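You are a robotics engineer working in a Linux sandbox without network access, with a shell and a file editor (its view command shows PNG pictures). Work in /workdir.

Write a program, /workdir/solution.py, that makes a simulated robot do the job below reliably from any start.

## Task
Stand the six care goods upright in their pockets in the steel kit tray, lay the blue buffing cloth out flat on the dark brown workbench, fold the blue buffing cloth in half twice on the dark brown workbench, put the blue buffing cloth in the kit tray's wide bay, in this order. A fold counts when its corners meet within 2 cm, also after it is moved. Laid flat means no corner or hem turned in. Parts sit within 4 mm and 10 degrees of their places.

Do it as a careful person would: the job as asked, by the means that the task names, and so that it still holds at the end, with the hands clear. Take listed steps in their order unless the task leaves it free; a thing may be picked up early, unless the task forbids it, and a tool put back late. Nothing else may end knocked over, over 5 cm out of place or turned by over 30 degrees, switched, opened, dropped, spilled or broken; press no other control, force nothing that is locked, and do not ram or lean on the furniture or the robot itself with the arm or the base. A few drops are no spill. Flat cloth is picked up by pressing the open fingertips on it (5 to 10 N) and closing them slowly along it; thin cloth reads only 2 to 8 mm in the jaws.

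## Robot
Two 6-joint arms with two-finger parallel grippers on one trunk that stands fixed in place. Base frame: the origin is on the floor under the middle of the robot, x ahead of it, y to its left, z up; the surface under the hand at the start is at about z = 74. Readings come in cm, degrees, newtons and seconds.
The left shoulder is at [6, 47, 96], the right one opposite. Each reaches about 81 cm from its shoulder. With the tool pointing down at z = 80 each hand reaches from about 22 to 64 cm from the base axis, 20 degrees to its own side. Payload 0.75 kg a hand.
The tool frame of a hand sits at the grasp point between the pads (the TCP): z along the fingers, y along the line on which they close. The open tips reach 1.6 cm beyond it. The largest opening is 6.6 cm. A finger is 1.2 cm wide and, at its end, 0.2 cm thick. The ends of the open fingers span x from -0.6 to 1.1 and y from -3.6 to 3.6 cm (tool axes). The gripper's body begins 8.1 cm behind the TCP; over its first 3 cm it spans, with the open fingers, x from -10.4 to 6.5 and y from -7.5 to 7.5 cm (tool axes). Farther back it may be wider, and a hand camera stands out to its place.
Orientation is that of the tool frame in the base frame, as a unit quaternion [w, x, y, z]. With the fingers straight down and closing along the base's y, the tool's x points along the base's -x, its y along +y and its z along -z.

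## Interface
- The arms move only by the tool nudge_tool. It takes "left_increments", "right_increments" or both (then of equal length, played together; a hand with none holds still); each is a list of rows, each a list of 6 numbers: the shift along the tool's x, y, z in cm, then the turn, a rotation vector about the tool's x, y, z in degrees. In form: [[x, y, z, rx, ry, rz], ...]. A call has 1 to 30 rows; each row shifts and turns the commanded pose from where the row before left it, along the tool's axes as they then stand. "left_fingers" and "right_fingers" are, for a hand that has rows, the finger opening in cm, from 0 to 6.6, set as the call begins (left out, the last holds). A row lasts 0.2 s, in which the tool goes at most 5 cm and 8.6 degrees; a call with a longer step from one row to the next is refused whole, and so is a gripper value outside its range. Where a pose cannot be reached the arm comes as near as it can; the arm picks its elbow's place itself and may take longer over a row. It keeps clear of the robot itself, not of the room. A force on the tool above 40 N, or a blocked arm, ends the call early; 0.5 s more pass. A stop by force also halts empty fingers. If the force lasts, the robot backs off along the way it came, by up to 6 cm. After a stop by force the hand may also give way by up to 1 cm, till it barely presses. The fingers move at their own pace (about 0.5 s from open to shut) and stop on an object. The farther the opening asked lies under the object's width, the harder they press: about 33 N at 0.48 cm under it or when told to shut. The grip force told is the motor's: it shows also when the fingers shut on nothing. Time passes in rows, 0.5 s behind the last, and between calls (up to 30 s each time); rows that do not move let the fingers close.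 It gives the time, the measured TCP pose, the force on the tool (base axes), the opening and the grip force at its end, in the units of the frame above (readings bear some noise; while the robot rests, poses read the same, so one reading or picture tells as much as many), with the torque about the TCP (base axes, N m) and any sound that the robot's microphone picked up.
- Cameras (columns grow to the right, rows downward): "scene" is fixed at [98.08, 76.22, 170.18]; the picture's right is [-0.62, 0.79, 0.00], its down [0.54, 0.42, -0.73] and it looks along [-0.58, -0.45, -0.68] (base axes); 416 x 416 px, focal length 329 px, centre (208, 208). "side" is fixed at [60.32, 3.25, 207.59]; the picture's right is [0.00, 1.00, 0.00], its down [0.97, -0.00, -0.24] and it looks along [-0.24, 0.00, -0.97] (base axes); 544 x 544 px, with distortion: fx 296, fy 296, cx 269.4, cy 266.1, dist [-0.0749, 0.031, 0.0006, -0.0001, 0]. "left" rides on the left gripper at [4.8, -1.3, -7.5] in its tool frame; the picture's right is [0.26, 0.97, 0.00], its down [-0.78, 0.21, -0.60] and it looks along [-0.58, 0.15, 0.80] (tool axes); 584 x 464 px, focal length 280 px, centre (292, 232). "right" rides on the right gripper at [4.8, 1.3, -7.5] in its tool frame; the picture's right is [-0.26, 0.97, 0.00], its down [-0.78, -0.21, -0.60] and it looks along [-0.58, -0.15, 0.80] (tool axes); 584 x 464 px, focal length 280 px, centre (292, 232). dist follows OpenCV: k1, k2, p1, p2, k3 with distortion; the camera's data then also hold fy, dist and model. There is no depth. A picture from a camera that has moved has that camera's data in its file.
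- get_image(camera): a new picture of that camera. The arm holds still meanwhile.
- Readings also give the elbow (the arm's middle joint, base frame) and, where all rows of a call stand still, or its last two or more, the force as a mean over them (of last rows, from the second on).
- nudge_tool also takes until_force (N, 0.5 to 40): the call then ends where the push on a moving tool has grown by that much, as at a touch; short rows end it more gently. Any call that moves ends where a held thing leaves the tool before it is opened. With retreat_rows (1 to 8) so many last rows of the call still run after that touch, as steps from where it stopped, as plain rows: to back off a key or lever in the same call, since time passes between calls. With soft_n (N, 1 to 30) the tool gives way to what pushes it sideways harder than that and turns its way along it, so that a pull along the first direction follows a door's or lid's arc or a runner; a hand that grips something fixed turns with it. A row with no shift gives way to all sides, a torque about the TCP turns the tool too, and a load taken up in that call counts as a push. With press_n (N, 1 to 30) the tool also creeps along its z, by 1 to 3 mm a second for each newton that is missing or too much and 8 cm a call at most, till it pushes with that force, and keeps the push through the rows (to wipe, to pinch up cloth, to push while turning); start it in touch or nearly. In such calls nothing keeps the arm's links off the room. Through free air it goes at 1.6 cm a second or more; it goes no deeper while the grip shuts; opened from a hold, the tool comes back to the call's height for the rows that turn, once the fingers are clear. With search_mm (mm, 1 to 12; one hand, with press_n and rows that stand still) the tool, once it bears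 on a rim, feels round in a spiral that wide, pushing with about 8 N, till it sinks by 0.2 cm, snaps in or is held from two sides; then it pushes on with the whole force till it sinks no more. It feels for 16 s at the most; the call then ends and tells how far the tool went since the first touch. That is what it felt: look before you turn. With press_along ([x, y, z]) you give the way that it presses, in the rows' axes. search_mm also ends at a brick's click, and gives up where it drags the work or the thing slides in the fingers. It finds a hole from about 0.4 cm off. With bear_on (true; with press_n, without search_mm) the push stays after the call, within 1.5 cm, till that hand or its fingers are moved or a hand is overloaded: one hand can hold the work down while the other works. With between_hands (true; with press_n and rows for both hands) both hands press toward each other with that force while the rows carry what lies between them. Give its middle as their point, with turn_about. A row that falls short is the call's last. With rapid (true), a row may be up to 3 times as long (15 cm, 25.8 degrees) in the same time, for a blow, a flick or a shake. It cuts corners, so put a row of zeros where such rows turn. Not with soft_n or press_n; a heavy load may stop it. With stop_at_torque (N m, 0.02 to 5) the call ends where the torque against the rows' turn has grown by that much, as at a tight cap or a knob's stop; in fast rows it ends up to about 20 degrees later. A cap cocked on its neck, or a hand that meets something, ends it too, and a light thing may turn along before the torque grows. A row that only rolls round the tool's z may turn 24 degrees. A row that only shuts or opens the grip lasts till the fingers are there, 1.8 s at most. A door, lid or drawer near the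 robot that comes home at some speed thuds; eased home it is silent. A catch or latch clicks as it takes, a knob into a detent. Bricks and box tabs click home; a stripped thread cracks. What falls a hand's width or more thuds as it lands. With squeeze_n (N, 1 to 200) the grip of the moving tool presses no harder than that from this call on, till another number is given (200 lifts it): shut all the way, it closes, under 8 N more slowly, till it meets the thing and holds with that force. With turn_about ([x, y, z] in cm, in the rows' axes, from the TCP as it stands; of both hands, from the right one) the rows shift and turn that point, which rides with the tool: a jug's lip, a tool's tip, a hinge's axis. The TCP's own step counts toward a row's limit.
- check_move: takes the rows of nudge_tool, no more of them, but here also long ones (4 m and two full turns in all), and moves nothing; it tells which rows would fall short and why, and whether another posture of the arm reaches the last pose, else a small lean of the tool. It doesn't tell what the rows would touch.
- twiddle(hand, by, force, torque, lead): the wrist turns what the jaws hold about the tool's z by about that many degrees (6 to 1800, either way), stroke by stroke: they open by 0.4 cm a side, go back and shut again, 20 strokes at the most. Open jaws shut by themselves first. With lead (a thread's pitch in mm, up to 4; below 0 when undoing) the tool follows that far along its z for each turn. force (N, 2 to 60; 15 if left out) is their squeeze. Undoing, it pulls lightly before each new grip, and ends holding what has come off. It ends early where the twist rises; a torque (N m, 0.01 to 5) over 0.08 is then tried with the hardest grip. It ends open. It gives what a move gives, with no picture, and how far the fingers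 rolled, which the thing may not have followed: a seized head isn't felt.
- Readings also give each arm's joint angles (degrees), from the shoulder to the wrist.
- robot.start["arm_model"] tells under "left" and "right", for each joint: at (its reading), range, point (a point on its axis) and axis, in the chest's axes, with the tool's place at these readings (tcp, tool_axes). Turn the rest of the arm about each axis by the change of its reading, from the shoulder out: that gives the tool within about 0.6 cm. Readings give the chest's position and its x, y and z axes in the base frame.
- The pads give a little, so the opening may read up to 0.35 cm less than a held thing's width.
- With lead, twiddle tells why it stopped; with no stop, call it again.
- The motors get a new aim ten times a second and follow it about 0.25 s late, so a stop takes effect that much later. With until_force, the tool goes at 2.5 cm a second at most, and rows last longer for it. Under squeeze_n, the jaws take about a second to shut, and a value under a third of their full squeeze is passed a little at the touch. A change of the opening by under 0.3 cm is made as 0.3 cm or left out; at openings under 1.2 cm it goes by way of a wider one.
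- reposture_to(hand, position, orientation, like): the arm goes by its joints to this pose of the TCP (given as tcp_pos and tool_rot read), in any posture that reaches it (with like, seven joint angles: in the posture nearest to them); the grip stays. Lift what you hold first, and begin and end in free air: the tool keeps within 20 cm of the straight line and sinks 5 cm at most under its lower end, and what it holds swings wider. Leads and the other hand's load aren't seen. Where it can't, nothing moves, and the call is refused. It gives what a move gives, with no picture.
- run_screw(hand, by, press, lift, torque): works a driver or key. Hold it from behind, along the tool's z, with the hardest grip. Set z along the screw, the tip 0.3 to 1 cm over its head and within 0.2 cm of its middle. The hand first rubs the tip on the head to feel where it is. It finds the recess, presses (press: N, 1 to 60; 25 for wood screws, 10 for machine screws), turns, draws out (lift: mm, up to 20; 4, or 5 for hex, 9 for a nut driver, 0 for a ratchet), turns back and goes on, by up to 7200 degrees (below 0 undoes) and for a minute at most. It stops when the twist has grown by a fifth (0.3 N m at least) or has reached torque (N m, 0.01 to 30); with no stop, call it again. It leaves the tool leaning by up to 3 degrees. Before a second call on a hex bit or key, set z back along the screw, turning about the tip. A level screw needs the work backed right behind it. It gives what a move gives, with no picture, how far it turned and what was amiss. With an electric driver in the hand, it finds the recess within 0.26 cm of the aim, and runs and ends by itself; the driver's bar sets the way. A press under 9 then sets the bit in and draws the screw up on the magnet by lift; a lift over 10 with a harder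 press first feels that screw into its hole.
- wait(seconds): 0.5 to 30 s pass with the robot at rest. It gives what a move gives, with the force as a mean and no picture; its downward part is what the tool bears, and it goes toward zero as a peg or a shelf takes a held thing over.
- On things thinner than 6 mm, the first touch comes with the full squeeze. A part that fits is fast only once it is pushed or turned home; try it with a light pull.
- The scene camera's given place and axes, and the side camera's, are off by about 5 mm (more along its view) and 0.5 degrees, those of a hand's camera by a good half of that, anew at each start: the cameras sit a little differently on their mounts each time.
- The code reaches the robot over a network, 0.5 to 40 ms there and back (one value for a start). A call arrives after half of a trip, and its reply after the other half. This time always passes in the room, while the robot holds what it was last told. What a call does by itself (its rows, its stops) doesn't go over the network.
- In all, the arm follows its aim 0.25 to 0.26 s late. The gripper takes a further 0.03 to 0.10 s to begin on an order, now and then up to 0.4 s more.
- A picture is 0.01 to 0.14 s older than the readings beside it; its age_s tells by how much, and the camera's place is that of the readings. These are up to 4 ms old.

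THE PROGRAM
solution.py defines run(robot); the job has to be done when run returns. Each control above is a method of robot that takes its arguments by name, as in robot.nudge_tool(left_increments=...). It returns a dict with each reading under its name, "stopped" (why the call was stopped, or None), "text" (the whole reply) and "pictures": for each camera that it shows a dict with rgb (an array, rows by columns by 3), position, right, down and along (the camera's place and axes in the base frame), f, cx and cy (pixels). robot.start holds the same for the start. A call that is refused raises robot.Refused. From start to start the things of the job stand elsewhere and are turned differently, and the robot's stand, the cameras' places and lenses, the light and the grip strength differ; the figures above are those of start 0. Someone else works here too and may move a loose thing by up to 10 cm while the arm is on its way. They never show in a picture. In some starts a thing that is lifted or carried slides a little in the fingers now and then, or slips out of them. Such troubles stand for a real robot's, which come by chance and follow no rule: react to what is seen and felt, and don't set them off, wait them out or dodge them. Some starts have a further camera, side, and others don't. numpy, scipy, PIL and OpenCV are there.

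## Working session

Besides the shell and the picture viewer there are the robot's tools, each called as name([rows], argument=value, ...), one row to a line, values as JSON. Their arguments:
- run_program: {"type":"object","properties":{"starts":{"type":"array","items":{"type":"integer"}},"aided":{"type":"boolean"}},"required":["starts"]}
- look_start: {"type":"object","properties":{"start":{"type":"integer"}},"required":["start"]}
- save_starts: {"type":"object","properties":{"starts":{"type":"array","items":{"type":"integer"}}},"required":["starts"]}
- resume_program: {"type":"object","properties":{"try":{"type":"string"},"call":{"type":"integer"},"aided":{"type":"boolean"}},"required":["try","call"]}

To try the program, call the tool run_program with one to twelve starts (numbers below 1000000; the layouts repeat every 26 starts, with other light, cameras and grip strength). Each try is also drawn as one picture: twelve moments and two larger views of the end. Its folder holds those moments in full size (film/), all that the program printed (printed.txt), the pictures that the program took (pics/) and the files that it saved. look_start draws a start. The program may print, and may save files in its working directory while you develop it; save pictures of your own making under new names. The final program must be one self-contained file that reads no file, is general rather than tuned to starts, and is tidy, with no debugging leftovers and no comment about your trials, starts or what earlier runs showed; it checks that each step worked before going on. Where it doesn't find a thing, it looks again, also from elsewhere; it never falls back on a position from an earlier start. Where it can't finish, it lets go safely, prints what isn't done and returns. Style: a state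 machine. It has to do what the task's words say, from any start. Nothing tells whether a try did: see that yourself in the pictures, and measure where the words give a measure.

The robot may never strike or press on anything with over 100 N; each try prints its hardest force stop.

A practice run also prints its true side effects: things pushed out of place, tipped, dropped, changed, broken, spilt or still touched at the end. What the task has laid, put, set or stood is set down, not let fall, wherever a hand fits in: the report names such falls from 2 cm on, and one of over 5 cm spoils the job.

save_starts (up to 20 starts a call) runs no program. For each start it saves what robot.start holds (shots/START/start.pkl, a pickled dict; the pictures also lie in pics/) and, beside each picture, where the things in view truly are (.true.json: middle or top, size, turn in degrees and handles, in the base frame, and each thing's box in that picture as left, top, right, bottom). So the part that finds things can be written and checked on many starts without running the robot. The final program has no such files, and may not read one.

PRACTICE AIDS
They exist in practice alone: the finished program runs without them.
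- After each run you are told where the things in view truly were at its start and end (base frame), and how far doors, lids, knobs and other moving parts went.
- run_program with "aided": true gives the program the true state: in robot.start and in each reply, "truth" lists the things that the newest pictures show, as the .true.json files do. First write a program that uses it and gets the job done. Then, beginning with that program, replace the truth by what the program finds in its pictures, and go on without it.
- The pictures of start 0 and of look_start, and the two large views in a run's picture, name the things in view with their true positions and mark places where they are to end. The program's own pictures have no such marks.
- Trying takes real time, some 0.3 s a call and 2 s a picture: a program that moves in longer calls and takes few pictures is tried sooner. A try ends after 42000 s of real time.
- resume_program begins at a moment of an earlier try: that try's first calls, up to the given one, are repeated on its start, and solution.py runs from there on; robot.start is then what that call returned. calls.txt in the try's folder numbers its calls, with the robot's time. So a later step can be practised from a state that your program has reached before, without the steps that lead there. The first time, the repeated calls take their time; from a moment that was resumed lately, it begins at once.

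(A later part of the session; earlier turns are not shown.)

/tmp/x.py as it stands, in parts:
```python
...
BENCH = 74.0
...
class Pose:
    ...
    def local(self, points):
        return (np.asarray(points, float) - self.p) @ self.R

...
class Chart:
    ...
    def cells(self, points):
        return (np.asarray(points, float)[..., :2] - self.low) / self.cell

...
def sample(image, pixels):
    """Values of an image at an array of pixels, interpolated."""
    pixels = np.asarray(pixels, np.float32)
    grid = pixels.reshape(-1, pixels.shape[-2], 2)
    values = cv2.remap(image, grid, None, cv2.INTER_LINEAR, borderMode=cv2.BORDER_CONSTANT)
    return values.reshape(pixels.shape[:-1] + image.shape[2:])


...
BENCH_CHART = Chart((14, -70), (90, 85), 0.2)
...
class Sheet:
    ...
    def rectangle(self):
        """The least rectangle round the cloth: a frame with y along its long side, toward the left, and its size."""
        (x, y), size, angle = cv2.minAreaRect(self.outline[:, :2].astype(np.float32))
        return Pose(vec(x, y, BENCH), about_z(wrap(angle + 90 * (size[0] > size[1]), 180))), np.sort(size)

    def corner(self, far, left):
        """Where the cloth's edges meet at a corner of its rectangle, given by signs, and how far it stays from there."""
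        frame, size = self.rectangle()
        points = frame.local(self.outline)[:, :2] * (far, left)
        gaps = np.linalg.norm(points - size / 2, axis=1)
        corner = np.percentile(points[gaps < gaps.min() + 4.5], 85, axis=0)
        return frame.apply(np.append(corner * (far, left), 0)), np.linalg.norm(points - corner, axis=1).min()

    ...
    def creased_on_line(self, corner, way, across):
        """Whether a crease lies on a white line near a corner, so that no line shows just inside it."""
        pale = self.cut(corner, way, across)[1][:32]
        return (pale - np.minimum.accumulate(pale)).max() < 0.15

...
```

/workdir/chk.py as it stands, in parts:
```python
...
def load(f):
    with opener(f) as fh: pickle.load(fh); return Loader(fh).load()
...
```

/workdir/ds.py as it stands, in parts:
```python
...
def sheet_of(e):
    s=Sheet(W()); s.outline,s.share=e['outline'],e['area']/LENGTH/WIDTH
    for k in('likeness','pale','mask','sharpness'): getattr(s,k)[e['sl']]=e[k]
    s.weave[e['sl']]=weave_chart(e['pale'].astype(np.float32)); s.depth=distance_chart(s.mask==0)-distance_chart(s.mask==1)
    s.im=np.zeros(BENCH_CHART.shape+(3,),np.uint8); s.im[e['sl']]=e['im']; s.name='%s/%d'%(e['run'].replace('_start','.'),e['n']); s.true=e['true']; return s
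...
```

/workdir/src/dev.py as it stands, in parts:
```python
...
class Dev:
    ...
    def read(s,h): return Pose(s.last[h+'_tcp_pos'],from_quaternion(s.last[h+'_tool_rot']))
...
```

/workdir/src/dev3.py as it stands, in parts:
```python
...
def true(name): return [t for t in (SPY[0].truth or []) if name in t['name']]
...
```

```bash
cd /workdir && cat src/dev3.py && cat sim.py && cat /tmp/t.py && cat ed.py
```

```text
import os, pickle, time
LOG=[]; OUT=open('out.txt','w'); T0=time.time(); WHY=collections.Counter()
np.set_printoptions(linewidth=200,suppress=True,precision=2,legacy='1.25')
class Spy:
    def __init__(s,r): s.r=r; s.start=r.start; s.Refused=r.Refused; s.clock=r.start.get('clock',0); s.truth=r.start.get('truth'); s.n=0; s.last=r.start; s.aided='truth' in r.start; SPY.append(s)
    def __getattr__(s,name):
        def call(**k):
            try: r=getattr(s.r,name)(**k)
            except s.Refused as e: P('REFUSED',name,str(e)[:200]); s.n+=1; raise
            s.n+=1; s.clock=r.get('clock',s.clock); s.truth=r.get('truth',s.truth); s.aided|='truth' in r
            if 'clock' in r: s.last=r
            extra={k:v for k,v in r.items() if k not in ('text','pictures','truth','stopped','clock','chest position','chest axes') and not k.startswith(('left_','right_')) and 'joints allow' not in k and 'stops so far' not in k}
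            if extra and name!='get_image': P('EXTRA',name,str(extra)[:400])
            if r.get('stopped'): P('STOPPED',name,r['stopped'])
            return r
        return call
V={}; SPY=[]; JOBS=[]; GAUGE=[np.zeros(3)]
def P(*a): print('[%d %.0fs]'%(SPY[0].n,SPY[0].clock),*a,file=OUT,flush=True)
def true(name): return [t for t in (SPY[0].truth or []) if name in t['name']]
def CLOTH(tag,grip=None,look=True):
    if not SPY[0].aided: return
    cams=JOBS[0].body.fixed_cameras
    if tag.startswith(('arch','shut')) and not OPT.get('deep'): return P(' ',tag)
    if grip is not None and look: JOBS[0].body.look(grip.arm); LOG[-1]['tag']=tag
    if tag in('decide','FINAL') or grip is not None: cams=[None]+cams
    TRUTH.clear()
    for cam in cams:
        if cam: SPY[0].get_image(camera=cam)
        if true('blue'): break
    else: return P('TRUE',tag,'not seen')
    t=true('blue')[0]; tr=true('steel kit tray')
    if tr: GAUGE[0]=flat(JOBS[0].world.tray.p-tr[0]['centre'])
    c=np.array(t['own_corners'])+GAUGE[0]; d=np.sort(spatial.distance.pdist(c)); h=np.sort(spatial.distance.pdist(c[:,:2]))
    TRUTH[:]=[d,t]
    if tag in('down','FINAL','hang'):
        l=JOBS[0].world.tray.local(c); P('TRUE',tag,'x',(l[:,0]-BAY).round(1),'y',l[:,1].round(1),'z',(c[:,2]-FLOOR).round(1),'top',t['top_z'],'max %.1f'%d[-1])
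    elif grip is None: P('TRUE',tag,'open',t['lies_open'],'top',t['top_z'],(c-BENCH*UP).round(1).tolist(),'gaps',d.round(1),'level %.1f'%h[-1])
    else: P('TRUE',tag,'in',((c-grip.hem)@grip.inward).round(1),'side',((c-grip.hem)@grip.side).round(1),'z',(c[:,2]-BENCH).round(1),'top',t['top_z'],'max %.1f'%d[-1])
def LAYERS(tag,l,ways):
    txt='LAYERS %-6s est %s %.1f %s'%(tag,l.gaps.round(1),norm(l.gaps),'FLAP'*int(l.flap)+' b%.2f'%l.bend)
    if true('blue'):
        c=np.array(true('blue')[0]['own_corners'])+GAUGE[0]; k=np.argsort(np.linalg.norm(c-l.outer,axis=1))[:2] if tag=='before' else range(4); k=sorted(k); c=c[k]; e=(c-l.outer)@ways.T
        txt+=' | true %s end %s side %s z %s max %.1f top %s'%(list(k),e[:,0].round(1),e[:,1].round(1),(c[:,2]-BENCH).round(1),spatial.distance.pdist(c).max(),true('blue')[0]['top_z'])
    P(txt)
def CORNER(tag,arm,corner,inward,missing):
    LOG[-1].update(tag='set',at=corner+3*inward,note='%s %.1f'%(tag[:2],missing)); txt=''
    if true('blue'):
        c=np.array(true('blue')[0]['own_corners']); k=np.linalg.norm(c-corner,axis=1).argmin(); txt='| c%d in %.1f z %.1f'%(k,48.6-norm(flat(c[k]-c[k-2])),c[k,2]-BENCH); LOG[-1]['note']+=' '+txt[2:]
    P('CORNER',tag,arm.side,corner[:2].round(1),'missing %.2f'%missing,txt)
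VIEWS=[]; TRUTH=[]; OPT=eval('dict(%s)'%open('/workdir/opts.txt').read())
def EXTRA(job,point,tag='bay',ds=(26,30,34),clear=87):
    a=job.left; qs=list(itertools.islice(a.viewpoints(point,ds,clear),24)); got=qs[:1]
    while qs and len(got)<3: got.append(max(qs,key=lambda q:min(norm(a.camera_at(q)[0].p-a.camera_at(g)[0].p) for g in got)))
    for q in got: job.body.travel(a,q,fingers=OPEN); job.body.look(a); LOG[-1]['tag']=tag
_decide=ClothJob.decide
def decide(s):
    r=_decide(s); P('VERDICT',r.__name__)
    if OPT.get('spots') and s.done>1:
        f,size=s.sheet.rectangle()
        if s.done==2:
            for a in s.arms:
                q=next(a.viewpoints(f.apply((0,a.sign*13,0.5)),(24,28,32),81),None); s.body.park(s.body.other(a))
                if q is not None: s.body.travel(a,q,fingers=OPEN); s.body.look(a); LOG[-1]['tag']='strip'
        else: s.body.park(s.right); EXTRA(s,f.p+UP,'quarter',(22,26,30),82)
    if TRUTH and OPT.get('gate'):
        d,t=TRUTH
        if r.__name__=='fold_again' and d[1]>2.3: P('GATE strip'); s.done=0; r=s.spread
        if r.__name__=='stow' and d[-1]>3.2: P('GATE quarter'); s.done=0; r=s.pull
    return None if OPT.get('once') and r.__name__ in('spread','pull','turn_over') and any(k[0]=='first fold' for k in s.attempts) else r
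ClothJob.decide=decide
_add=Sheet.add
def add(s,v):
    if not s.sharpness.any(): VIEWS.clear()
    VIEWS.append(v); _add(s,v)
Sheet.add=add
def SHOW(job):
    sheet=job.sheet; im=np.zeros(BENCH_CHART.shape+(3,),np.uint8); best=np.zeros(BENCH_CHART.shape)
    for v in VIEWS:
        s=sharpness(v,CLOTH_POINTS); b=s>best; im[b]=sample(v.rgb,v.project(CLOTH_POINTS))[b]; best[b]=s[b]
    im=(255*(im/255.)**0.7).astype(np.uint8)
    for t in sheet.tips(): cv2.circle(im,tuple(np.round(BENCH_CHART.cells(t.place)).astype(int).tolist()),4,(255,0,0),1)
    im=cv2.getRectSubPix(im,(260,300),tuple(map(float,BENCH_CHART.cells(sheet.outline.mean(0))))).transpose(1,0,2)[::-1,::-1]
    cv2.imwrite('sheet_%04d.jpg'%SPY[0].n,np.ascontiguousarray(im[:,:,::-1])); P('  views',len(VIEWS))
_look=Body.look
def look(self,arm):
    v=_look(self,arm); v.n=SPY[0].n
    LOG.append(dict(n=SPY[0].n,side=arm.side,q=arm.q.copy(),pose=(v.pose.p,v.pose.R),mount=(arm.mount.p,arm.mount.R),opening=arm.opening,truth=SPY[0].truth,errors=arm.errors.copy(),tint=v.bench_tint))
    return v
Body.look=look
def dump(**k): pickle.dump(dict(log=LOG,start={a:b for a,b in SPY[0].start.items() if a!='pictures'},**k),open('log.pkl','wb'))
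def bare_view(v):
    for k in ('smooth','shade','tint','tint_bounds','rgb'): v.__dict__.pop(k,None)
    v.likenesses={}; return v
class Saver(pickle.Pickler):
    def persistent_id(s,o):
        if isinstance(o,type) and globals().get(o.__name__) is o and o.__module__==Pose.__module__: return ('cls',o.__name__)
        if isinstance(o,Spy): return ('robot',)
        if isinstance(o,Kind): return ('kind',o.name)
        if isinstance(o,np.ndarray) and o.shape[:2]==(464,584) and o.dtype==np.float32: return ('none',)
class Loader(pickle.Unpickler):
    def persistent_load(s,p): return None if p[0]=='none' else globals()[p[1]] if p[0]=='cls' else SPY[0] if p[0]=='robot' else KINDS[p[1]]
def mark(r): return [r['clock']]+list(r['left_tcp_pos'])+list(r['right_tcp_pos'])
def keep(job,state):
    import gzip
    with gzip.open('ck_%d.pkz'%SPY[0].n,'wb',1) as f:
        pickle.dump(dict(n=SPY[0].n,mark=mark(SPY[0].last),state=state),f); Saver(f).dump(job)
    P('KEPT',state)
def opener(f):
    import gzip
    return gzip.open(f,'rb') if f.endswith('z') else open(f,'rb')
def revive():
    import glob
    m=np.array(mark(SPY[0].start)); best=[]
    for f in glob.glob('/workdir/runs/*/ck_*.pk?'):
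        h=pickle.load(opener(f)); d=np.abs(np.array(h['mark'])-m); best.append((d[0]*0.05+d[1:].sum(),f))
    d,f=min(best,key=lambda b:(round(b[0],2),[-ord(c) for c in b[1]]))
    with opener(f) as fh: h=pickle.load(fh); job=Loader(fh).load()
    (job.world.__dict__).setdefault('cramped',[]); [getattr(job,'job',job).__dict__.setdefault(*kv) for kv in dict(tray_home=None,tray_goal=None,troubled=set()).items()]; job.__dict__.setdefault('holds',[]); hasattr(job,'hands') and (job.hands.__dict__.setdefault('calibration',job.job.calibration), job.hands.__dict__.setdefault('blanks',{}), job.hands.__dict__.setdefault('pinches',{}), job.__dict__.setdefault('tucked',None), job.sheet and job.sheet.__dict__.setdefault('share',job.sheet.mask.sum()*0.04/LENGTH/WIDTH), job.__dict__.setdefault('swept',{}), job.sheet and (job.sheet.__dict__.setdefault('height',0.2), job.sheet.__dict__.setdefault('on_steel',False))); job.body.clock=0; job.began=time.monotonic(); job.body.__dict__.setdefault('bench_tints',{}); SPY[0].n=h['n']; P('REVIVED',f,'%.2f'%d,h['state']); job.body.note(SPY[0].start)
    if d>1.0:
        for arm in job.body.arms: job.body.synchronise(arm)
    return job,h['state']
KEEP={'chart_bench','fold_again','stow','wipe'}
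def drive(job,state):
    while state:
        if state.__name__ in KEEP: keep(job,state.__name__)
        if state.__name__ in('spread','pull','turn_over') and (time.time()>OPT.get('until',1e11) or os.path.exists('/workdir/stop.flag')): return P('TIME')
        if state.__name__=='choose' and (not OPT.get('goods',1) or OPT.get('goods')=='auto' and job.world.tray.p[1]>39): return
        if state.__name__ in OPT.get('stop',()): return
        WHY.clear(); t=time.time(); P('STATE',state.__name__,int(t-T0))
        try: state=state()
        except Exception as trouble:
            import traceback; P('TROUBLE',state.__name__,trouble if isinstance(trouble,Trouble) else 'Error '+traceback.format_exc()); state=job.recover(state)
            if not isinstance(trouble,(Trouble,SPY[0].Refused)): open('/workdir/stop.flag','w')
        if WHY: P('  why',dict(WHY))
Machine.run=drive
def variant():
    L=open('/workdir/variants.txt').read().strip().split('\n'); open('/workdir/variants.txt','w').write('\n'.join(L[1:]+L[:1])); P('VARIANT',L[0]); return eval('dict(%s)'%L[0])
def main(robot):
    if time.time()>OPT.get('until',1e11)-600: return
    if robot.start['clock']<1:
        job=Job(robot); JOBS.append(job); job.run(job.wake); state='finish'
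    else:
        job,state=revive(); JOBS.append(job); V.update(variant())
        for k in V:
            if k.isupper() and len(k)>1: setattr(FaceGrip,k,V[k])
    if isinstance(job,Job):
        job.run(job.make_way); job=ClothJob(job); state='chart_bench'
    job.run(getattr(job,V.get('state',state))); g=job.job; OPT.get('once') or (g.run(g.tidy_up), g.run(g.withdraw)); P('END',job.done,g.undone(),dict(job.attempts))
def run(robot):
    robot=Spy(robot)
    try: main(robot)
    except Exception:
        import traceback; P(traceback.format_exc()); print('EXC')
    import resource; P('real',time.time()-T0,'began',time.ctime(T0),'cpu',time.process_time(),'MB',resource.getrusage(0).ru_maxrss//1024)
    dump()
# offline run of the cloth states: exact arms, drawn pictures, scripted cloth
import sys,os,json,glob,traceback,types
args=sys.argv[1:]; os.makedirs('/tmp/sim%d'%os.getpid(),exist_ok=True); os.chdir('/tmp/sim%d'%os.getpid())
for _f in sorted(glob.glob('/workdir/src/[a-z]_*.py'))+['/workdir/src/dev3.py']: exec(compile(open(_f).read(),_f,'exec'))
Chart.polygon=lambda self,points:cv2.fillPoly(np.zeros(self.shape,np.uint8),[np.round(self.cells(points)*16).astype(np.int32)],1,shift=4)
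class Fake: start={}; Refused=KeyError
Spy(Fake()); KEEP.clear(); VERBOSE='-v' in args; LINES=[]
def P(*a):
    t=' '.join(map(str,a))
    if VERBOSE or t.startswith(('FOLD','STOW','DRAG',' plan','PULL','TROUBLE','  why','END','BAY')): print(t[:230])
SHOW=lambda j:None; EXTRA=lambda *a:None
def truth(n):
    th={}
    for f in glob.glob('/workdir/shots/%d/pics/*.true.json'%n):
        for t in json.load(open(f))['things']: th[t['name']]=t
    return th
TEX=Chart((0,-120),(110,90),0.2); S=types.SimpleNamespace()
def rect(frame,a,b): return frame.apply(np.array([(-a,-b,0),(a,-b,0),(a,b,0),(-a,b,0)])/2)
def paint():
    im=np.full(TEX.shape+(3,),(150,150,135),np.uint8); T=Pose(S.table,np.eye(3))
    for poly,col in ((rect(T,72,158),(59,55,54)),(rect(T.shifted(vec(25,-9.2,0)),36,27.5),(170,100,60)),(rect(T.shifted(vec(-3,-38,0)),15,15),(150,135,50)),(rect(S.tray,26.8,24.6),(170,170,170)),(S.cloth,(55,85,130))):
        im[TEX.polygon(poly)>0]=col
    S.im=im
def picture(self,cam):
    a=self.left if cam=='left' else self.right; pose=a.camera_at(a.q)[0]; SPY[0].n+=1
    pic=dict(rgb=np.zeros((464,584,3),np.uint8),position=pose.p,right=pose.R[:,0],down=pose.R[:,1],along=pose.R[:,2],f=280,cx=292,cy=232)
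    pts=vec(25,-20,BENCH+0.2)+np.array([(0,0,0),(1,0,0),(1,1,0),(0,1,0)])*5; K=np.array([[280,0,291.5],[0,280,231.5],[0,0,1]])
    H=K@pose.R.T@np.column_stack([vec(0.2,0,0),vec(0,0.2,0),vec(*TEX.low,BENCH+0.2)-pose.p])
    pic['rgb']=cv2.warpPerspective(S.im,H,(584,464)); return View(pic)
def send(self,rows,fingers=None,**o):
    SPY[0].n+=1; SPY[0].clock+=0.5+0.2*max(map(len,rows.values()))
    for a,r in rows.items():
        assert all(norm(x[:3])<=5 and norm(x[3:])<=8.6 for x in r),('row too long',max(norm(x[:3]) for x in r),max(norm(x[3:]) for x in r))
        a.q=a.goal.copy()
        if fingers is not None: a.opening=max(fingers,0.37)
    g=arms_apart({a:a.q for a in self.arms})
    if g<1: print('ARMS MEET %.1f'%g)
Body.send=send; Body.picture=picture; Body.wait=lambda s,t:None; Arm.learn_give=lambda s,m:None; Job.locate_tray=lambda s:(s.body.park(s.right),s.body.travel(s.left,next(s.left.viewpoints(s.world.tray.apply([0,0,FOAM]),(28,33,38),87))))
_expect=ClothJob.expect
def expect(s,lay,*a): S.lay=lay; _expect(s,lay,*a)
ClothJob.expect=expect
_let=Hands.let_go
def let_go(s,carry,o):
    _let(s,carry,o); l=S.lay; w=l.way
    if l.hang==26:
        S.cloth=rect(l.frame,WIDTH,LENGTH); S.hems+=1
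        if S.hems==1:
            a,b=WIDTH/2,LENGTH/2; S.cloth=l.frame.apply(np.array([(-a,-b,0),(a-4,-b,0),(a,4-b,0),(a,b-4,0),(a-4,b,0),(-a,b,0)])*vec(w,1,1))
    elif l.hang==14.5: S.cloth=rect(l.frame,WIDTH/2,LENGTH)
    elif l.hang==22: S.cloth=l.frame.apply(np.array([(11.7,24.2,0),(-11.7,6.55,0),(-6.6,0,0),(-11.7,-6.55,0),(11.7,-24.2,0)])*vec(w,1,1))
    else: S.cloth=l.frame.apply(np.array([(21,0,0),(5,11,0),(-23,0,0),(5,-11,0)])*vec(w,1,1))
    paint()
Hands.let_go=let_go
_att=ClothJob.attempt
ClothJob.attempt=lambda s,w,l:_att(s,w,min(l,5))
World.chart_rim=lambda s,v:setattr(s,'to_bin',s.to_bin+1.5)
Sheet.alignment=lambda s,a,b,p=4:0.8
Hands.stretch=lambda s,c,step,most:most-2.7
_ld=Hands.lay_down
def lay_down(s,arm,*a):
    _ld(s,arm,*a)
    S.cloth=rect(S.lay.frame@Pose((0,LENGTH/4,0),np.eye(3)),WIDTH/2,LENGTH/2) if arm.side=='right' else rect(S.tray@Pose((BAY,0,BENCH),np.eye(3)),WIDTH/2,LENGTH/2); paint()
Hands.lay_down=lay_down
Sheet.layers=lambda s,c,*a:Layers(c,c,np.zeros(2),False); FaceGrip.left_behind=lambda *a:False; hem_ahead=lambda *a:None; Sheet.to_middle=lambda *a:np.zeros(3); LAYERS=lambda *a:None
Sheet.creased_on_line=lambda *a:True
Sheet.turned_in=lambda s,c,w:(c,((s.outline-c)@unit(w.sum(0))).min())
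LOG.append({}); OPT.clear(); Body.look=_look
_dr=ClothJob.drag
def drag(s):
    e0=s.expected.mean(0); o=s.open_end.copy(); r=_dr(s)
    if r==s.inspect: S.cloth=s.expected.mean(0)+(S.cloth-e0)@about_z(heading(s.open_end)-heading(o)).T; paint()
    return r
ClothJob.drag=drag
TABLES={(55,-35.5):(4,6,7,10,11,13,14,16,17,22,25),(60,-30.5):(0,1,2,20),(60,-20.5):(9,),(60,-10.5):(3,8,12,15,18,19,21,23),(65,-10.5):(5,),(50,-40.5):(24,)}
V['way']=int(os.environ.get('W',-1))
for n in [int(a) for a in args if a!='-v']:
    S.hems=0; th=truth(n); t=th['steel kit tray']; S.tray=level_frame(*t['centre'][:2],t['yaw']).shifted(vec(0,float(os.environ.get('D',0)),0)); S.table=next(vec(*k,BENCH) for k,v in TABLES.items() if n in v)
    S.cloth=np.array(th['blue buffing cloth']['corners']); m=S.cloth.mean(0); S.cloth=m+(S.cloth-m)*1.1; paint()
    with open('/workdir/runs/014_start1/ck_277.pkl','rb') as fh: pickle.load(fh); job=Loader(fh).load()
    job.calibration=types.SimpleNamespace(touch=lambda *a:None); w=job.world; w.cramped=[]; w.move_tray(S.tray); pts=BENCH_CHART.points(BENCH); col=sample(S.im,TEX.cells(pts))
    w.bare=col[...,0]==59; w.to_bin=distance_chart((col[...,0]==170)&(col[...,1]==100))-2.5; w.to_cloth=distance_chart(col[...,2]==130)
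    print('== layout',n,'tray',S.tray.p[:2],round(t['yaw']),'table',S.table[:2]); SPY[0].n=SPY[0].clock=0; t0=time.time()
    c=ClothJob(job)
    try: c.run(c.chart_bench); print('END',c.done,dict(c.attempts),'calls',SPY[0].n,'sim %.0f'%SPY[0].clock,'cpu %.0f'%(time.time()-t0))
    except Exception: print(traceback.format_exc()[-900:])
exec(open('sh.py').read())
d='218_start321'; job=job_of('runs/218_start321/ck_445.pkz'); s=next(sheets(d,lambda n,t:n>=487)); w=job.world; L=job.left
D=Drawing(w,job.arms); mid=s.outline.mean(0); print(s.n,mid,w.tray.p)
for place in s.true_corners()+[mid]:
    near=s.outline[np.linalg.norm(s.outline-place,axis=1)<10]; inward=unit((near-place).sum(0)+mid-place+vec(.01,0,0))
    ps=pinches_near(w,s,L,place,inward)[:3]; print(place[:2].round(1),[(round(p.yaw),round(p.joints[5])) for c,p in ps])
    for c,p in ps[:1]:
        carry=Carry([p],p.point+20*inward); b=D.berths; cost=b.reach(L,b.start,0,1.0)+b.reach(L,b.end,0,6.0,b.left); spin=wrap(b.yaw+90*(b.way-1)-heading(carry.line))
        for lay in list(b.best(cost+np.abs(spin)/120,8))[:2]:
            st=high_lifting(carry,lay)+lay.lowering(carry,0); q=p.joints
            for i,(pose,) in enumerate(carry.stages(st,6.0)):
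                path=L.line([pose],3.0,seed=q)
                if path is None or any(q[4]<10 or abs(q[5])>172 for q in path): print('   fail',i,pose.p.round(0),None if path is None else path[-1].round(0),q.round(0),'to',st[2].round(0)); break
                q=path[-1]
print(L.model.limits.T); print(L.joints_for(pose,q), L.model.solve(L.base_fault(L.errors).inverse()@pose@L.last_link().inverse(),q))
def sub(f,a,b,n=1):
    f=f if '.' in f else __import__('glob').glob('/workdir/src/%s_*.py'%f)[0]
    s=open(f).read(); assert a in s,(f,a); open(f,'w').write(s.replace(a,b) if n==0 else s.replace(a,b,n))
def between(f,a,b,new):
    f=f if '.' in f else __import__('glob').glob('/workdir/src/%s_*.py'%f)[0]
    s=open(f).read(); i=s.index(a); j=s.index(b,i) if b else len(s); open(f,'w').write(s[:i]+new+s[j:])
```

```bash
cd /workdir && grep -n "def viewpoints" -A32 src/c_arm.py; grep -n "def follow" -A40 src/c_arm.py; cat exp/hook.py; cat variants.txt; ls exp
```

```text
113:    def viewpoints(self, point, distances, clear=85.0):
114-        """Joints at which the camera looks at a point from behind the fingers, the nearest and steepest first."""
115-        outward = heading(point - self.shoulder)
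116-        for distance, yaw, lean in itertools.product(distances, (0, -50, 50, -100, 100), (0, 12, 24, -15)):
117-            R = pointing_down(outward + yaw, lean)
118-            tool = Pose(point - R @ self.mount.apply(distance * unit((0, -0.28, 1))), R)
119-            q = self.joints_for(tool, np.zeros(6))
120-            if q is not None and tool.apply(GRIPPER)[:, 2].min() > clear and tool.p[0] > 22:
121-                yield q
122-
123-    # sag and friction
124-
125-    def loads(self, q):
126-        """Rough gravity torque on each joint."""
127-        tool, points, axes = self.model.chain(q)
128-        masses = ((0.8, (points[1] + points[2]) / 2, 1), (0.6, (points[2] + points[4]) / 2, 2),
129-                  (0.9, points[4] + (tool.p - points[4]) * 0.42 - tool.R[:, 0], 5))
130-        torque = np.zeros(6)
131-        for mass, centre, last in masses:
132-            lever = np.cross(centre - points[:last + 1], UP)
133-            torque[:last + 1] -= 0.0981 * mass * (lever * axes[:last + 1]).sum(1)
134-        return torque
135-
136-    def aim_for(self, q, drift):
137-        """Joint command that brings the joints to q, when they last moved the way of `drift` (-1 to 1)."""
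138-        return q - self.give[:, 0] * self.loads(q) + self.give[:, 1] * drift
139-
140-    def learn_give(self, moved):
141-        """Refine sag and friction from where the joints came to rest in free air."""
142-        loads = self.loads(self.q)
143-        for i in np.flatnonzero(moved & (np.abs(self.drift) > 0.95)):
144-            feature = vec(loads[i], -self.drift[i])
145-            doubt = self.give_doubt[i]
253:    def follow(self, joints, fingers=None, free=True, **options):
254-        """Take each arm along its list of joint readings."""
255-        if any(path is None for path in joints.values()):
256-            raise Trouble("the hand cannot go there")
257-        before = {arm: arm.q for arm in joints}
258-        self.send({arm: arm.rows_along(path) for arm, path in joints.items()}, fingers, **options)
259-        if free:
260-            for arm in joints:
261-                arm.learn_give(np.abs(arm.q - before[arm]) > 1.5)
262-
263-    def move(self, arm, poses, step=3.0, fingers=None, free=True):
264-        """Take the tool along straight lines through the poses."""
265-        self.follow({arm: arm.line(poses, step)}, fingers, free)
266-
267-    def move_both(self, poses, step=3.0, fingers=None, free=True):
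268-        """Take several tools along straight lines through their poses, in step with each other."""
269-        joints = {arm: [arm.goal] for arm in poses}
270-        for stage in zip(*poses.values()):
271-            count = max(arm.pieces(arm.tool_at(joints[arm][-1]), pose, step) for arm, pose in zip(poses, stage))
272-            for arm, pose in zip(poses, stage):
273-                part = arm.line([pose], step, count, joints[arm][-1])
274-                if part is None:
275-                    raise Trouble("the %s hand cannot go there" % arm.side)
276-                joints[arm] += part
277-        self.follow({arm: path[1:] for arm, path in joints.items()}, fingers, free)
278-
279-    def travel(self, arm, q, clear=87.0, fingers=None):
280-        """Swing the arm by its joints to q, raising it on the way so that the gripper stays above `clear`."""
281-        if q is None:
282-            raise Trouble("the %s hand cannot go there" % arm.side)
283-        lowest = lambda joints: arm.tool_at(joints).apply(GRIPPER)[:, 2].min()
284-        clear = min(clear, lowest(arm.goal) - 0.3, lowest(q) - 0.3)
285-        for raised in (0, 6, 12, 18, 26, 36):
286-            middle = (arm.goal + q) / 2 - vec(0, raised, 0, 0, 0, 0)
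287-            path = arm.sweep(middle) + arm.sweep(q, middle) if raised else arm.sweep(q)
288-            if min(lowest(joints) for joints in path) >= clear:
289-                break
290-        self.follow({arm: path}, fingers)
291-
292-    def park(self, arm):
293-        """Take the hand up and out to its own side."""

def EXTRA(s,arm,at): s.body.look(arm); LOG[-1].update(tag='set',at=at,note='wiped')
_d2=ClothJob.decide
def decide(s): _d2(s); return getattr(s,V['then'].pop(0)) if V.get('then') else None
ClothJob.decide=decide; ClothJob.recover=lambda s,t:None
state='flatten',then=['groom']c1.py
c2.py
c3.py
c4.py
c5.py
c6.py
c7.py
c8.py
c9.py
cx.py
d1.py
d2.py
d3.py
d4.py
d5.py
d6.py
d7.py
d8.py
d9.py
droplab.py
e2.py
e3.py
e4.py
e5.py
e6.py
e7.py
e8.py
e9.py
f1.py
f1lab.py
f2.py
f2lab.py
f3.py
f4.py
f5.py
f6.py
f7.py
f8.py
f9.py
fly.py
g1.py
g_hold_old.py
h1.py
h2.py
h3.py
hook.py
k1.py
misslab.py
p1.py
p2.py
pat.py
q1.py
q2.py
q3.py
r1.py
r2.py
r3.py
r4.py
r5.py
r6.py
s1.py
t1.py
t2.py
u1.py
v1.py
w1.py
x1.py
```

```bash
cd /workdir && for d in runs/218_start*; do grep -h "FOLD1\|LAYERS before\|STATE fold_again" $d/out.txt | awk -v d=${d##*start} '/FOLD1/{w=$(NF-2)} /STATE/{f=1} /LAYERS/{if(f){print d,"way",w,$0; f=0}}' | cut -c1-190; done; cat st.py; cat mkst.py; cat sh.py; ls ds
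```

```text
315 way -1 [904 1656s] LAYERS before est [ 0.4 -0.1] 0.4  b0.00 | true [2, 3] end [-0.1  0.2] side [1.5 0.6] z [0.5 1.2] max 1.2 top 75.6
315 way -1 [1150 2072s] LAYERS before est [ 0.6 -0.3] 0.7  b0.00 | true [2, 3] end [-0.3  0.2] side [3.1 0.7] z [0.2 0.1] max 2.4 top 76.4
317 way -1 [449 858s] LAYERS before est [-0.3  0.1] 0.3  b-0.05 | true [0, 1] end [0.2 0.1] side [ 0.1 -0.2] z [0.6 0.9] max 0.5 top 75.2
317 way -1 [505 941s] LAYERS before est [-0.1  0.2] 0.2  b-0.03 | true [0, 1] end [-0.  -0.2] side [-0.2 -0.4] z [0.5 0.8] max 0.4 top 74.9
317 way -1 [562 1032s] LAYERS before est [-0.2  0.2] 0.3  b-0.05 | true [0, 1] end [-0.1 -0.1] side [-0.3 -0.5] z [0.5 0.8] max 0.4 top 74.8
317 way -1 [1141 1975s] LAYERS before est [ 0.3 -0.1] 0.3  b0.40 | true [2, 3] end [-0.   1.2] side [-0.1  0.5] z [0.1 2.1] max 2.5 top 76.1
317 way -1 [1490 2524s] LAYERS before est [ 1.  -0.3] 1.0  b1.30 | true [2, 3] end [0.  1.9] side [0.  0.1] z [0.1 2.2] max 2.8 top 76.2
319 way -1 [752 1382s] LAYERS before est [0.1 1.7] 1.7  b0.02 | true [2, 3] end [ 0.5 -0.2] side [-0.2  2. ] z [0.3 0.7] max 2.3 top 75.8
320 way 1 [262 507s] LAYERS before est [0.2 0. ] 0.2  b0.10 | true [2, 3] end [-0.3  0.3] side [1.9 0.8] z [0.1 0.1] max 1.3 top 75.7
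320 way 1 [413 778s] LAYERS before est [ 0.3 -0.1] 0.3  b0.15 | true [2, 3] end [-0.1  0.1] side [0.9 0.3] z [0.1 0.1] max 0.6 top 75.6
320 way -1 [698 1300s] LAYERS before est [0.8 1.2] 1.5  b0.10 | true [2, 3] end [-0.3  0.4] side [-0.1  1.2] z [0.1 0.3] max 1.5 top 75.7
320 way 1 [1077 1961s] LAYERS before est [ 1.3 -0.3] 1.3  b0.00 | true [2, 3] end [-0.2  0.8] side [0.7 0.4] z [0.1 0.1] max 1.0 top 75.6
320 way 1 [1325 2383s] LAYERS before est [ 0.3 -0.2] 0.4  b0.10 | true [2, 3] end [-0.2  0.2] side [0.3 0. ] z [0.1 0.2] max 0.5 top 75.4
321 way 1 [352 652s] LAYERS before est [0.1 0.3] 0.3  b-0.10 | true [0, 1] end [0.1 0.2] side [0.9 0.3] z [0.9 1.1] max 0.6 top 75.5
324 way 1 [237 452s] LAYERS before est [0.4 0.2] 0.4  b-0.05 | true [0, 1] end [-0.6 -0. ] side [2.1 0.1] z [0.1 0.1] max 2.1 top 76.7
324 way -1 [732 1337s] LAYERS before est [0.3 0.8] 0.9  b1.03 | true [2, 3] end [-0.3  1.6] side [0.2 4.1] z [0.3 0.3] max 4.4 top 75.8
exec(open('ds.py').read())
rows=[]; it=[]
for f in sorted(glob.glob('ds/*.st')):
  for e in pickle.load(open(f,'rb')):
    s=sheet_of(e); c=s.true[2]; fr,size=s.rectangle(); l=fr.local(c); far=np.sign(l[:,0].mean()); white=c[[0,3],2].sum()>c[[1,2],2].sum()
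    if e['run'].endswith(('315','320')): white=True
    for left in(1,-1):
        k=[i for i in range(4) if l[i,1]*left>0]
        if len(k)!=2: continue
        top=[i for i in k if (i in(0,3))==white][0]; low=sum(k)-top; gap=(l[low,0]-l[top,0])*far; end=(l[low,1]-l[top,1])*left
        way,across=far*fr.R[:,0],-left*fr.R[:,1]; start=s.corner(-far,left)[0]
        steps=np.arange(-4,20,0.05); cells=BENCH_CHART.cells(start+steps[:,None,None]*way+np.arange(1.2,3.9,0.2)[:,None]*across)
        cloth,pale=(np.median(sample(ch,cells),axis=1) for ch in(s.likeness,s.pale)); e0=steps[0]+0.05*(1-cloth[steps<5]).sum(); e1=10+0.05*cloth[steps>10].sum()
        ln=[]
        for n in(1,2):
            w=over(pale,np.median(pale[cloth>0.5])+0.2)*(np.abs(steps-e0-n*CELL)<2.4); ln.append(w@steps/(w.sum()+1e-9))
        eye=e['eyes'][np.argmax([((p[2]-BENCH)/norm(p-start))**3/norm(p-start) for p in e['eyes']])]; slant=(eye-start)@way/(eye[2]-BENCH)
        topw=ln[0]-e0+2*CELL+(0.4 if white else -0.4)
        rows.append((gap,s.name,left,white,end,e1-e0,topw,slant,s.creased_on_line(start,way,across),c[top,2]-BENCH))
        g=np.arange(-2,17,1/8); p=BENCH_CHART.cells(start+g[None,:,None]*way+np.arange(-2,7,1/8)[:,None,None]*across).astype(np.float32)
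        it.append((gap,np.ascontiguousarray(cv2.remap(s.im,p[...,0],p[...,1],cv2.INTER_CUBIC)[:,:,::-1]),'%s g%.1f'%(s.name,gap)))
for r in sorted(rows): print('%4.1f %-12s %2d w%d end %4.1f width %.1f topw %.2f slant %4.1f ok%d z%.1f'%r) if abs(r[0])>float(os.environ.get('G',0)) else 0
montage([i[1:] for i in sorted(it,key=lambda i:i[0])],10,182)
pickle.dump(rows,open('/tmp/rows.pk','wb'))
"""dataset of strips"""
exec(open('sh.py').read())
def strip(n,t):
    if not t or not 0.46<t[0]<0.58: return False
    d=np.sort(spatial.distance.pdist(t[2])); return d[1]<5 and d[2]>35
for d in sys.argv[1:]:
    out=[]
    for s in sheets(d,strip):
        if s.outline is None: continue
        im=np.zeros(BENCH_CHART.shape+(3,),np.uint8); best=np.zeros(BENCH_CHART.shape); eye=np.zeros(BENCH_CHART.shape,np.uint8)
        for i,v in enumerate(s.views):
            k=sharpness(v,CLOTH_POINTS); b=k>best; im[b]=sample(v.rgb,v.project(CLOTH_POINTS))[b]; best[b]=k[b]; eye[b]=i
        i,j=np.nonzero(s.mask); sl=np.s_[max(i.min()-30,0):i.max()+30,max(j.min()-30,0):j.max()+30]
        out.append(dict(run=d,n=s.n,true=s.true,sl=sl,im=im[sl],eye=eye[sl],eyes=[v.pose.p for v in s.views],outline=s.outline,area=s.share*LENGTH*WIDTH,**{k:getattr(s,k)[sl].astype(np.float16 if k!='mask' else np.uint8) for k in('likeness','pale','mask','sharpness')}))
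    pickle.dump(out,open('ds/%s.st'%d,'wb')); print(d,len(out),end='; ',flush=True)
exec(open('an.py').read())
import re,gzip
def P(*a): pass
WHY=collections.Counter()
class Loader(pickle.Unpickler):
    def persistent_load(s,p): return None if p[0] in('none','robot') else globals()[p[1]] if p[0]=='cls' else KINDS[p[1]]
def job_of(f):
    with (gzip.open(f) if f.endswith('z') else open(f,'rb')) as fh: pickle.load(fh); return Loader(fh).load()
def world_of(d): return job_of(sorted(glob.glob('runs/%s/ck_*.pkz'%d),key=os.path.getmtime)[-1]).world
def sheets(d,want=lambda n,true:True):
    world=world_of(d); true=None; ns=[e['n'] for e in pickle.load(open(f'runs/{d}/log.pkl','rb'))['log']]
    for l in open('runs/%s/out.txt'%d,errors='ignore'):
        m=re.match(r'\[(\d+) .*TRUE decide open (\S+) top (\S+) (\[\[.*\]\])',l)
        if m: true=(float(m[2]),float(m[3]),np.array(eval(m[4]))+BENCH*UP)
        m=re.match(r'\[(\d+) .* views (\d+)',l)
        if m and want(int(m[1]),true):
            s=Sheet(world); s.n=int(m[1]); s.true=true; s.run=d; own=[n for n in ns if n<=s.n][-int(m[2]):]; s.views=hand_views(d,lambda e:e['n'] in own)[1]
            for v in s.views: s.add(v)
            yield s
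def mosaic(sheet,r=27,k=1.3,lines=(),text=''):
    im=np.zeros(BENCH_CHART.shape+(3,),np.uint8); best=np.zeros(BENCH_CHART.shape)
    for v in sheet.views:
        s=sharpness(v,CLOTH_POINTS); b=s>best; im[b]=sample(v.rgb,v.project(CLOTH_POINTS))[b]; best[b]=s[b]
    im=(255*(im/255.)**0.7).astype(np.uint8); px=lambda p:tuple(np.round(BENCH_CHART.cells(p)).astype(int).tolist())
    for t in sheet.tips(): cv2.circle(im,px(t.place),4,(255,0,0),1)
    if sheet.true:
        for c in sheet.true[2]: cv2.circle(im,px(c),1,(255,255,0),2)
    for i,(a,b) in enumerate(lines): cv2.line(im,px(a),px(b),((0,255,0),(255,0,255))[i>0],1)
    im=cv2.getRectSubPix(im,(int(r*8),int(r*10)),tuple(map(float,BENCH_CHART.cells(sheet.rectangle()[0].p)))).transpose(1,0,2)[::-1,::-1]
    im=cv2.resize(np.ascontiguousarray(im),None,fx=k,fy=k); cv2.putText(im,'%s/%d %s'%(sheet.run.replace('_start','.'),sheet.n,text),(2,12),0,0.42,(255,255,0)); return im
175_start29.pk
175_start34.pk
175_start45.pk
175_start47.pk
179_start38.pk
179_start38.st
179_start44.pk
179_start44.st
179_start46.pk
179_start46.st
179_start49.pk
179_start49.st
180_start28.pk
180_start30.pk
180_start32.pk
180_start39.pk
181_start55.pk
181_start55.st
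181_start60.pk
181_start60.st
181_start64.pk
181_start64.st
181_start70.pk
181_start70.st
182_start102.pk
182_start102.st
182_start89.pk
182_start89.st
182_start92.pk
182_start92.st
182_start96.pk
182_start96.st
183_start107.pk
183_start107.st
183_start109.pk
183_start109.st
183_start113.pk
183_start113.st
183_start116.pk
183_start116.st
191_start113.st
192_start113.st
202_start43.pk
202_start43.st
202_start71.pk
202_start71.st
202_start73.pk
202_start73.st
202_start75.pk
202_start75.st
204.cs
218_start315.st
218_start317.st
218_start319.st
218_start320.st
218_start321.st
218_start324.st
dev.cs
r218.cs
```

```bash
cd /workdir && cat > st2.py <<'E'
exec(open('ds.py').read())
rows=[]
for f in sorted(glob.glob('ds/*.st')):
  for e in pickle.load(open(f,'rb')):
    s=sheet_of(e); c=s.true[2]; fr,size=s.rectangle(); l=fr.local(c); far=np.sign(l[:,0].mean()); white=c[[0,3],2].sum()>c[[1,2],2].sum()
    if e['run'].endswith(('315','320')): white=True
    for left in(1,-1):
        k=[i for i in range(4) if l[i,1]*left>0]
        if len(k)!=2: continue
        top=[i for i in k if (i in(0,3))==white][0]; low=sum(k)-top; gap=(l[low,0]-l[top,0])*far; end=(l[low,1]-l[top,1])*left
        way,across=far*fr.R[:,0],-left*fr.R[:,1]; start=s.corner(-far,left)[0]
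        def edges(o):
            steps=np.arange(-4,20,0.05); cells=BENCH_CHART.cells(start+steps[:,None,None]*way+(o+np.arange(1.2,3.9,0.2))[:,None]*across)
            cloth=np.median(sample(s.likeness,cells),axis=1); return steps[0]+0.05*(1-cloth[steps<5]).sum(),10+0.05*cloth[steps>10].sum()
        E=np.array([edges(o) for o in (0,5,10,15,20)]); w=E[:,1]-E[:,0]
        rows.append((gap,s.name,left,end,w[0],w[0]-np.median(w[2:]),E[0,0]-(2*E[2,0]-E[4,0]),E[0,1]-(2*E[2,1]-E[4,1]),s.creased_on_line(start,way,across),s.true[1]-BENCH,far))
for r in sorted(rows): print('%4.1f %-12s %2d end %4.1f w %.1f dw %4.1f crease %4.1f hem %4.1f ok%d top %.1f far %d'%r) if r[8] and r[0]<0.6 else 0
print(len(rows))
E
python3 st2.py
```

```text
-4.6 179.38/253   -1 end  1.3 w 15.1 dw  0.3 crease -0.7 hem -0.8 ok1 top 2.9 far 1
-3.2 183.109/423  -1 end -2.8 w 14.4 dw -0.3 crease  0.2 hem -0.3 ok1 top 1.2 far -1
-2.4 218.315/1148  1 end  0.5 w 13.3 dw -0.6 crease  0.5 hem -0.3 ok1 top 2.4 far 1
-2.3 181.64/255    1 end -2.0 w 14.9 dw  0.3 crease -0.4 hem  0.4 ok1 top 1.4 far 1
-2.0 218.317/447  -1 end -1.5 w 14.5 dw -0.1 crease -0.0 hem  0.2 ok1 top 1.2 far 1
-2.0 218.324/235   1 end  0.5 w 13.9 dw -1.1 crease  0.9 hem -0.3 ok1 top 2.7 far -1
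-2.0 181.64/361    1 end -1.9 w 14.8 dw  0.1 crease -0.5 hem -0.2 ok1 top 1.6 far 1
-2.0 182.96/611   -1 end -1.6 w 14.9 dw  0.1 crease  0.0 hem  0.1 ok1 top 1.4 far 1
-2.0 218.317/503  -1 end -1.6 w 14.7 dw -0.1 crease  0.3 hem  0.0 ok1 top 0.9 far 1
-1.8 181.64/460    1 end -1.5 w 14.4 dw -0.3 crease -0.6 hem -0.4 ok1 top 1.9 far 1
-1.7 218.317/560  -1 end -1.6 w 14.9 dw  0.0 crease  0.2 hem  0.0 ok1 top 0.8 far 1
-1.3 179.44/750    1 end -0.5 w 14.0 dw -0.4 crease -0.4 hem -0.1 ok1 top 1.8 far 1
-1.2 181.55/475   -1 end  0.4 w 14.7 dw  0.1 crease -0.5 hem  0.2 ok1 top 1.6 far 1
-1.2 182.102/1134 -1 end -3.2 w 13.7 dw -1.1 crease  0.2 hem -0.6 ok1 top 2.7 far -1
-1.2 183.113/212  -1 end  0.9 w 14.4 dw -0.1 crease  0.0 hem -0.4 ok1 top 1.9 far 1
-1.2 181.60/770   -1 end -0.5 w 14.6 dw -0.1 crease -0.1 hem -0.4 ok1 top 1.6 far 1
-1.1 218.320/260   1 end  0.6 w 14.9 dw -0.3 crease -0.3 hem -0.4 ok1 top 1.7 far -1
-1.1 182.92/1252  -1 end -0.3 w 14.5 dw -0.1 crease  0.2 hem -0.1 ok1 top 1.6 far 1
-1.1 182.89/866   -1 end  0.5 w 14.8 dw  0.1 crease -0.0 hem  0.3 ok1 top 1.7 far 1
-1.0 183.116/318  -1 end -0.1 w 13.6 dw -1.3 crease  1.0 hem -0.6 ok1 top 2.4 far -1
-1.0 218.315/902   1 end  0.3 w 14.5 dw  0.2 crease  0.4 hem  0.6 ok1 top 1.6 far 1
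-0.9 218.320/1202 -1 end -0.3 w 14.7 dw -0.4 crease  0.3 hem -0.0 ok1 top 2.4 far -1
-0.8 202.71/1249  -1 end -2.0 w 14.3 dw -0.1 crease  0.1 hem -0.2 ok1 top 2.0 far 1
-0.8 182.96/611    1 end  0.8 w 14.7 dw -0.1 crease -0.5 hem  0.0 ok1 top 1.4 far 1
-0.8 181.55/367   -1 end -0.1 w 14.4 dw -0.2 crease -0.3 hem -0.1 ok1 top 1.6 far 1
-0.8 181.64/255   -1 end  0.7 w 14.4 dw -0.3 crease  0.1 hem -0.2 ok1 top 1.4 far 1
-0.7 218.315/598   1 end  1.9 w 13.4 dw -1.4 crease  1.1 hem -0.8 ok1 top 2.8 far -1
-0.7 181.64/361   -1 end  0.7 w 14.2 dw -0.4 crease -0.2 hem -0.1 ok1 top 1.6 far 1
-0.6 181.55/367    1 end -0.0 w 14.5 dw -0.2 crease -0.0 hem -0.4 ok1 top 1.6 far 1
-0.6 191.113/216  -1 end  0.0 w 14.7 dw -0.1 crease -0.1 hem  0.3 ok1 top 1.4 far 1
-0.6 218.321/350   1 end  0.1 w 14.9 dw -0.1 crease -0.2 hem -0.1 ok1 top 1.5 far -1
-0.6 218.320/411   1 end  0.2 w 14.9 dw -0.3 crease  0.0 hem -0.1 ok1 top 1.6 far -1
-0.6 218.315/1148 -1 end -0.2 w 14.1 dw  0.2 crease  0.1 hem  0.3 ok1 top 2.4 far 1
-0.6 218.319/750  -1 end  1.2 w 14.2 dw -0.3 crease -0.1 hem -0.1 ok1 top 1.8 far 1
-0.5 179.49/279   -1 end  0.2 w 14.5 dw  0.3 crease -0.3 hem  0.2 ok1 top 1.5 far 1
-0.5 181.55/580   -1 end  0.3 w 14.3 dw -0.3 crease -0.4 hem -0.1 ok1 top 1.5 far 1
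-0.5 202.73/634   -1 end  0.9 w 14.9 dw -0.2 crease -0.2 hem -0.3 ok1 top 2.1 far -1
-0.5 218.320/1323 -1 end  0.4 w 15.1 dw  0.2 crease -0.4 hem  0.0 ok1 top 1.4 far -1
-0.5 218.324/730  -1 end  0.8 w 14.5 dw -0.2 crease  0.4 hem  0.3 ok1 top 1.8 far 1
-0.5 182.102/546   1 end  0.9 w 14.3 dw -0.5 crease -0.0 hem -0.6 ok1 top 2.5 far -1
-0.5 192.113/218  -1 end -0.1 w 14.4 dw -0.1 crease -0.3 hem -0.4 ok1 top 1.4 far 1
-0.4 218.324/235  -1 end -0.6 w 15.1 dw  0.2 crease  0.2 hem -0.0 ok1 top 2.7 far -1
-0.4 218.320/260  -1 end  0.1 w 15.1 dw -0.1 crease  0.0 hem -0.2 ok1 top 1.7 far -1
-0.4 202.71/929   -1 end -0.0 w 14.7 dw  0.1 crease  0.1 hem -0.1 ok1 top 2.8 far -1
-0.4 218.320/411  -1 end -0.1 w 15.1 dw -0.1 crease -0.4 hem -0.3 ok1 top 1.6 far -1
-0.4 181.55/690   -1 end -0.0 w 14.6 dw -0.1 crease -0.3 hem  0.1 ok1 top 1.5 far 1
-0.4 218.321/350  -1 end -0.2 w 14.9 dw -0.3 crease -0.0 hem -0.6 ok1 top 1.5 far -1
-0.4 218.315/902  -1 end -0.1 w 14.3 dw -0.0 crease -0.2 hem -0.0 ok1 top 1.6 far 1
-0.4 202.75/914   -1 end  0.4 w 15.0 dw  0.2 crease -0.4 hem -0.1 ok1 top 1.9 far -1
-0.4 182.102/546  -1 end -1.7 w 13.6 dw -1.2 crease  1.1 hem -0.2 ok1 top 2.5 far -1
-0.3 218.317/1488 -1 end  0.1 w 14.5 dw  0.1 crease -0.1 hem -0.0 ok1 top 2.2 far 1
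-0.3 218.317/447   1 end -0.1 w 15.0 dw  0.3 crease -0.4 hem -0.1 ok1 top 1.2 far 1
-0.3 181.55/262    1 end  0.8 w 14.3 dw -0.1 crease -0.3 hem -0.4 ok1 top 1.6 far 1
-0.3 182.92/720   -1 end  1.0 w 14.8 dw  0.3 crease -0.0 hem  0.5 ok1 top 1.9 far 1
-0.3 218.320/1075  1 end  1.0 w 14.0 dw -1.1 crease  0.3 hem -0.5 ok1 top 1.6 far -1
-0.3 218.320/1075 -1 end -0.0 w 14.9 dw -0.2 crease -0.1 hem  0.0 ok1 top 1.6 far -1
-0.3 181.55/690    1 end  0.1 w 14.3 dw -0.4 crease -0.2 hem -0.9 ok1 top 1.5 far 1
-0.3 218.320/1323  1 end  0.4 w 14.6 dw -0.3 crease -0.1 hem -0.6 ok1 top 1.4 far -1
-0.3 192.113/218   1 end  0.2 w 14.6 dw  0.1 crease -0.4 hem -0.5 ok1 top 1.4 far 1
-0.3 218.317/1139 -1 end  0.2 w 14.3 dw -0.2 crease -0.1 hem -0.1 ok1 top 2.1 far 1
-0.3 181.55/262   -1 end -0.5 w 14.7 dw  0.2 crease -0.5 hem -0.4 ok1 top 1.6 far 1
-0.2 218.317/503   1 end -0.2 w 14.8 dw -0.0 crease -0.5 hem -0.2 ok1 top 0.9 far 1
-0.2 181.60/770    1 end  0.6 w 14.6 dw -0.1 crease -0.2 hem -0.2 ok1 top 1.6 far 1
-0.2 218.317/560   1 end -0.1 w 14.7 dw -0.2 crease -0.1 hem -0.5 ok1 top 0.8 far 1
-0.2 202.71/606    1 end  0.9 w 14.5 dw -0.1 crease  0.0 hem -0.3 ok1 top 1.4 far 1
-0.2 191.113/216   1 end  0.2 w 14.7 dw -0.1 crease -0.4 hem -0.4 ok1 top 1.4 far 1
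-0.2 181.55/580    1 end  0.3 w 14.0 dw -0.6 crease  0.1 hem -0.9 ok1 top 1.5 far 1
-0.2 181.55/475    1 end -0.7 w 14.4 dw -0.2 crease  0.1 hem -0.4 ok1 top 1.6 far 1
-0.1 179.44/750   -1 end  0.3 w 14.2 dw -0.2 crease  0.1 hem -0.3 ok1 top 1.8 far 1
-0.1 202.75/914    1 end  0.6 w 14.9 dw  0.0 crease -0.2 hem -0.2 ok1 top 1.9 far -1
-0.1 179.49/279    1 end  0.2 w 14.6 dw  0.3 crease -0.6 hem -0.4 ok1 top 1.5 far 1
-0.0 218.320/1165 -1 end -1.2 w 14.6 dw  0.0 crease  0.6 hem  0.5 ok1 top 2.2 far -1
 0.0 202.71/606   -1 end -0.6 w 14.3 dw -0.3 crease -0.1 hem  0.1 ok1 top 1.4 far 1
 0.1 218.317/1488  1 end  1.9 w 14.6 dw  0.2 crease  0.6 hem  0.2 ok1 top 2.2 far 1
 0.1 218.320/1202  1 end  2.8 w 14.0 dw -1.0 crease -0.1 hem -1.0 ok1 top 2.4 far -1
 0.4 182.92/1252   1 end  1.1 w 14.4 dw -0.1 crease -0.1 hem -0.2 ok1 top 1.6 far 1
106
```

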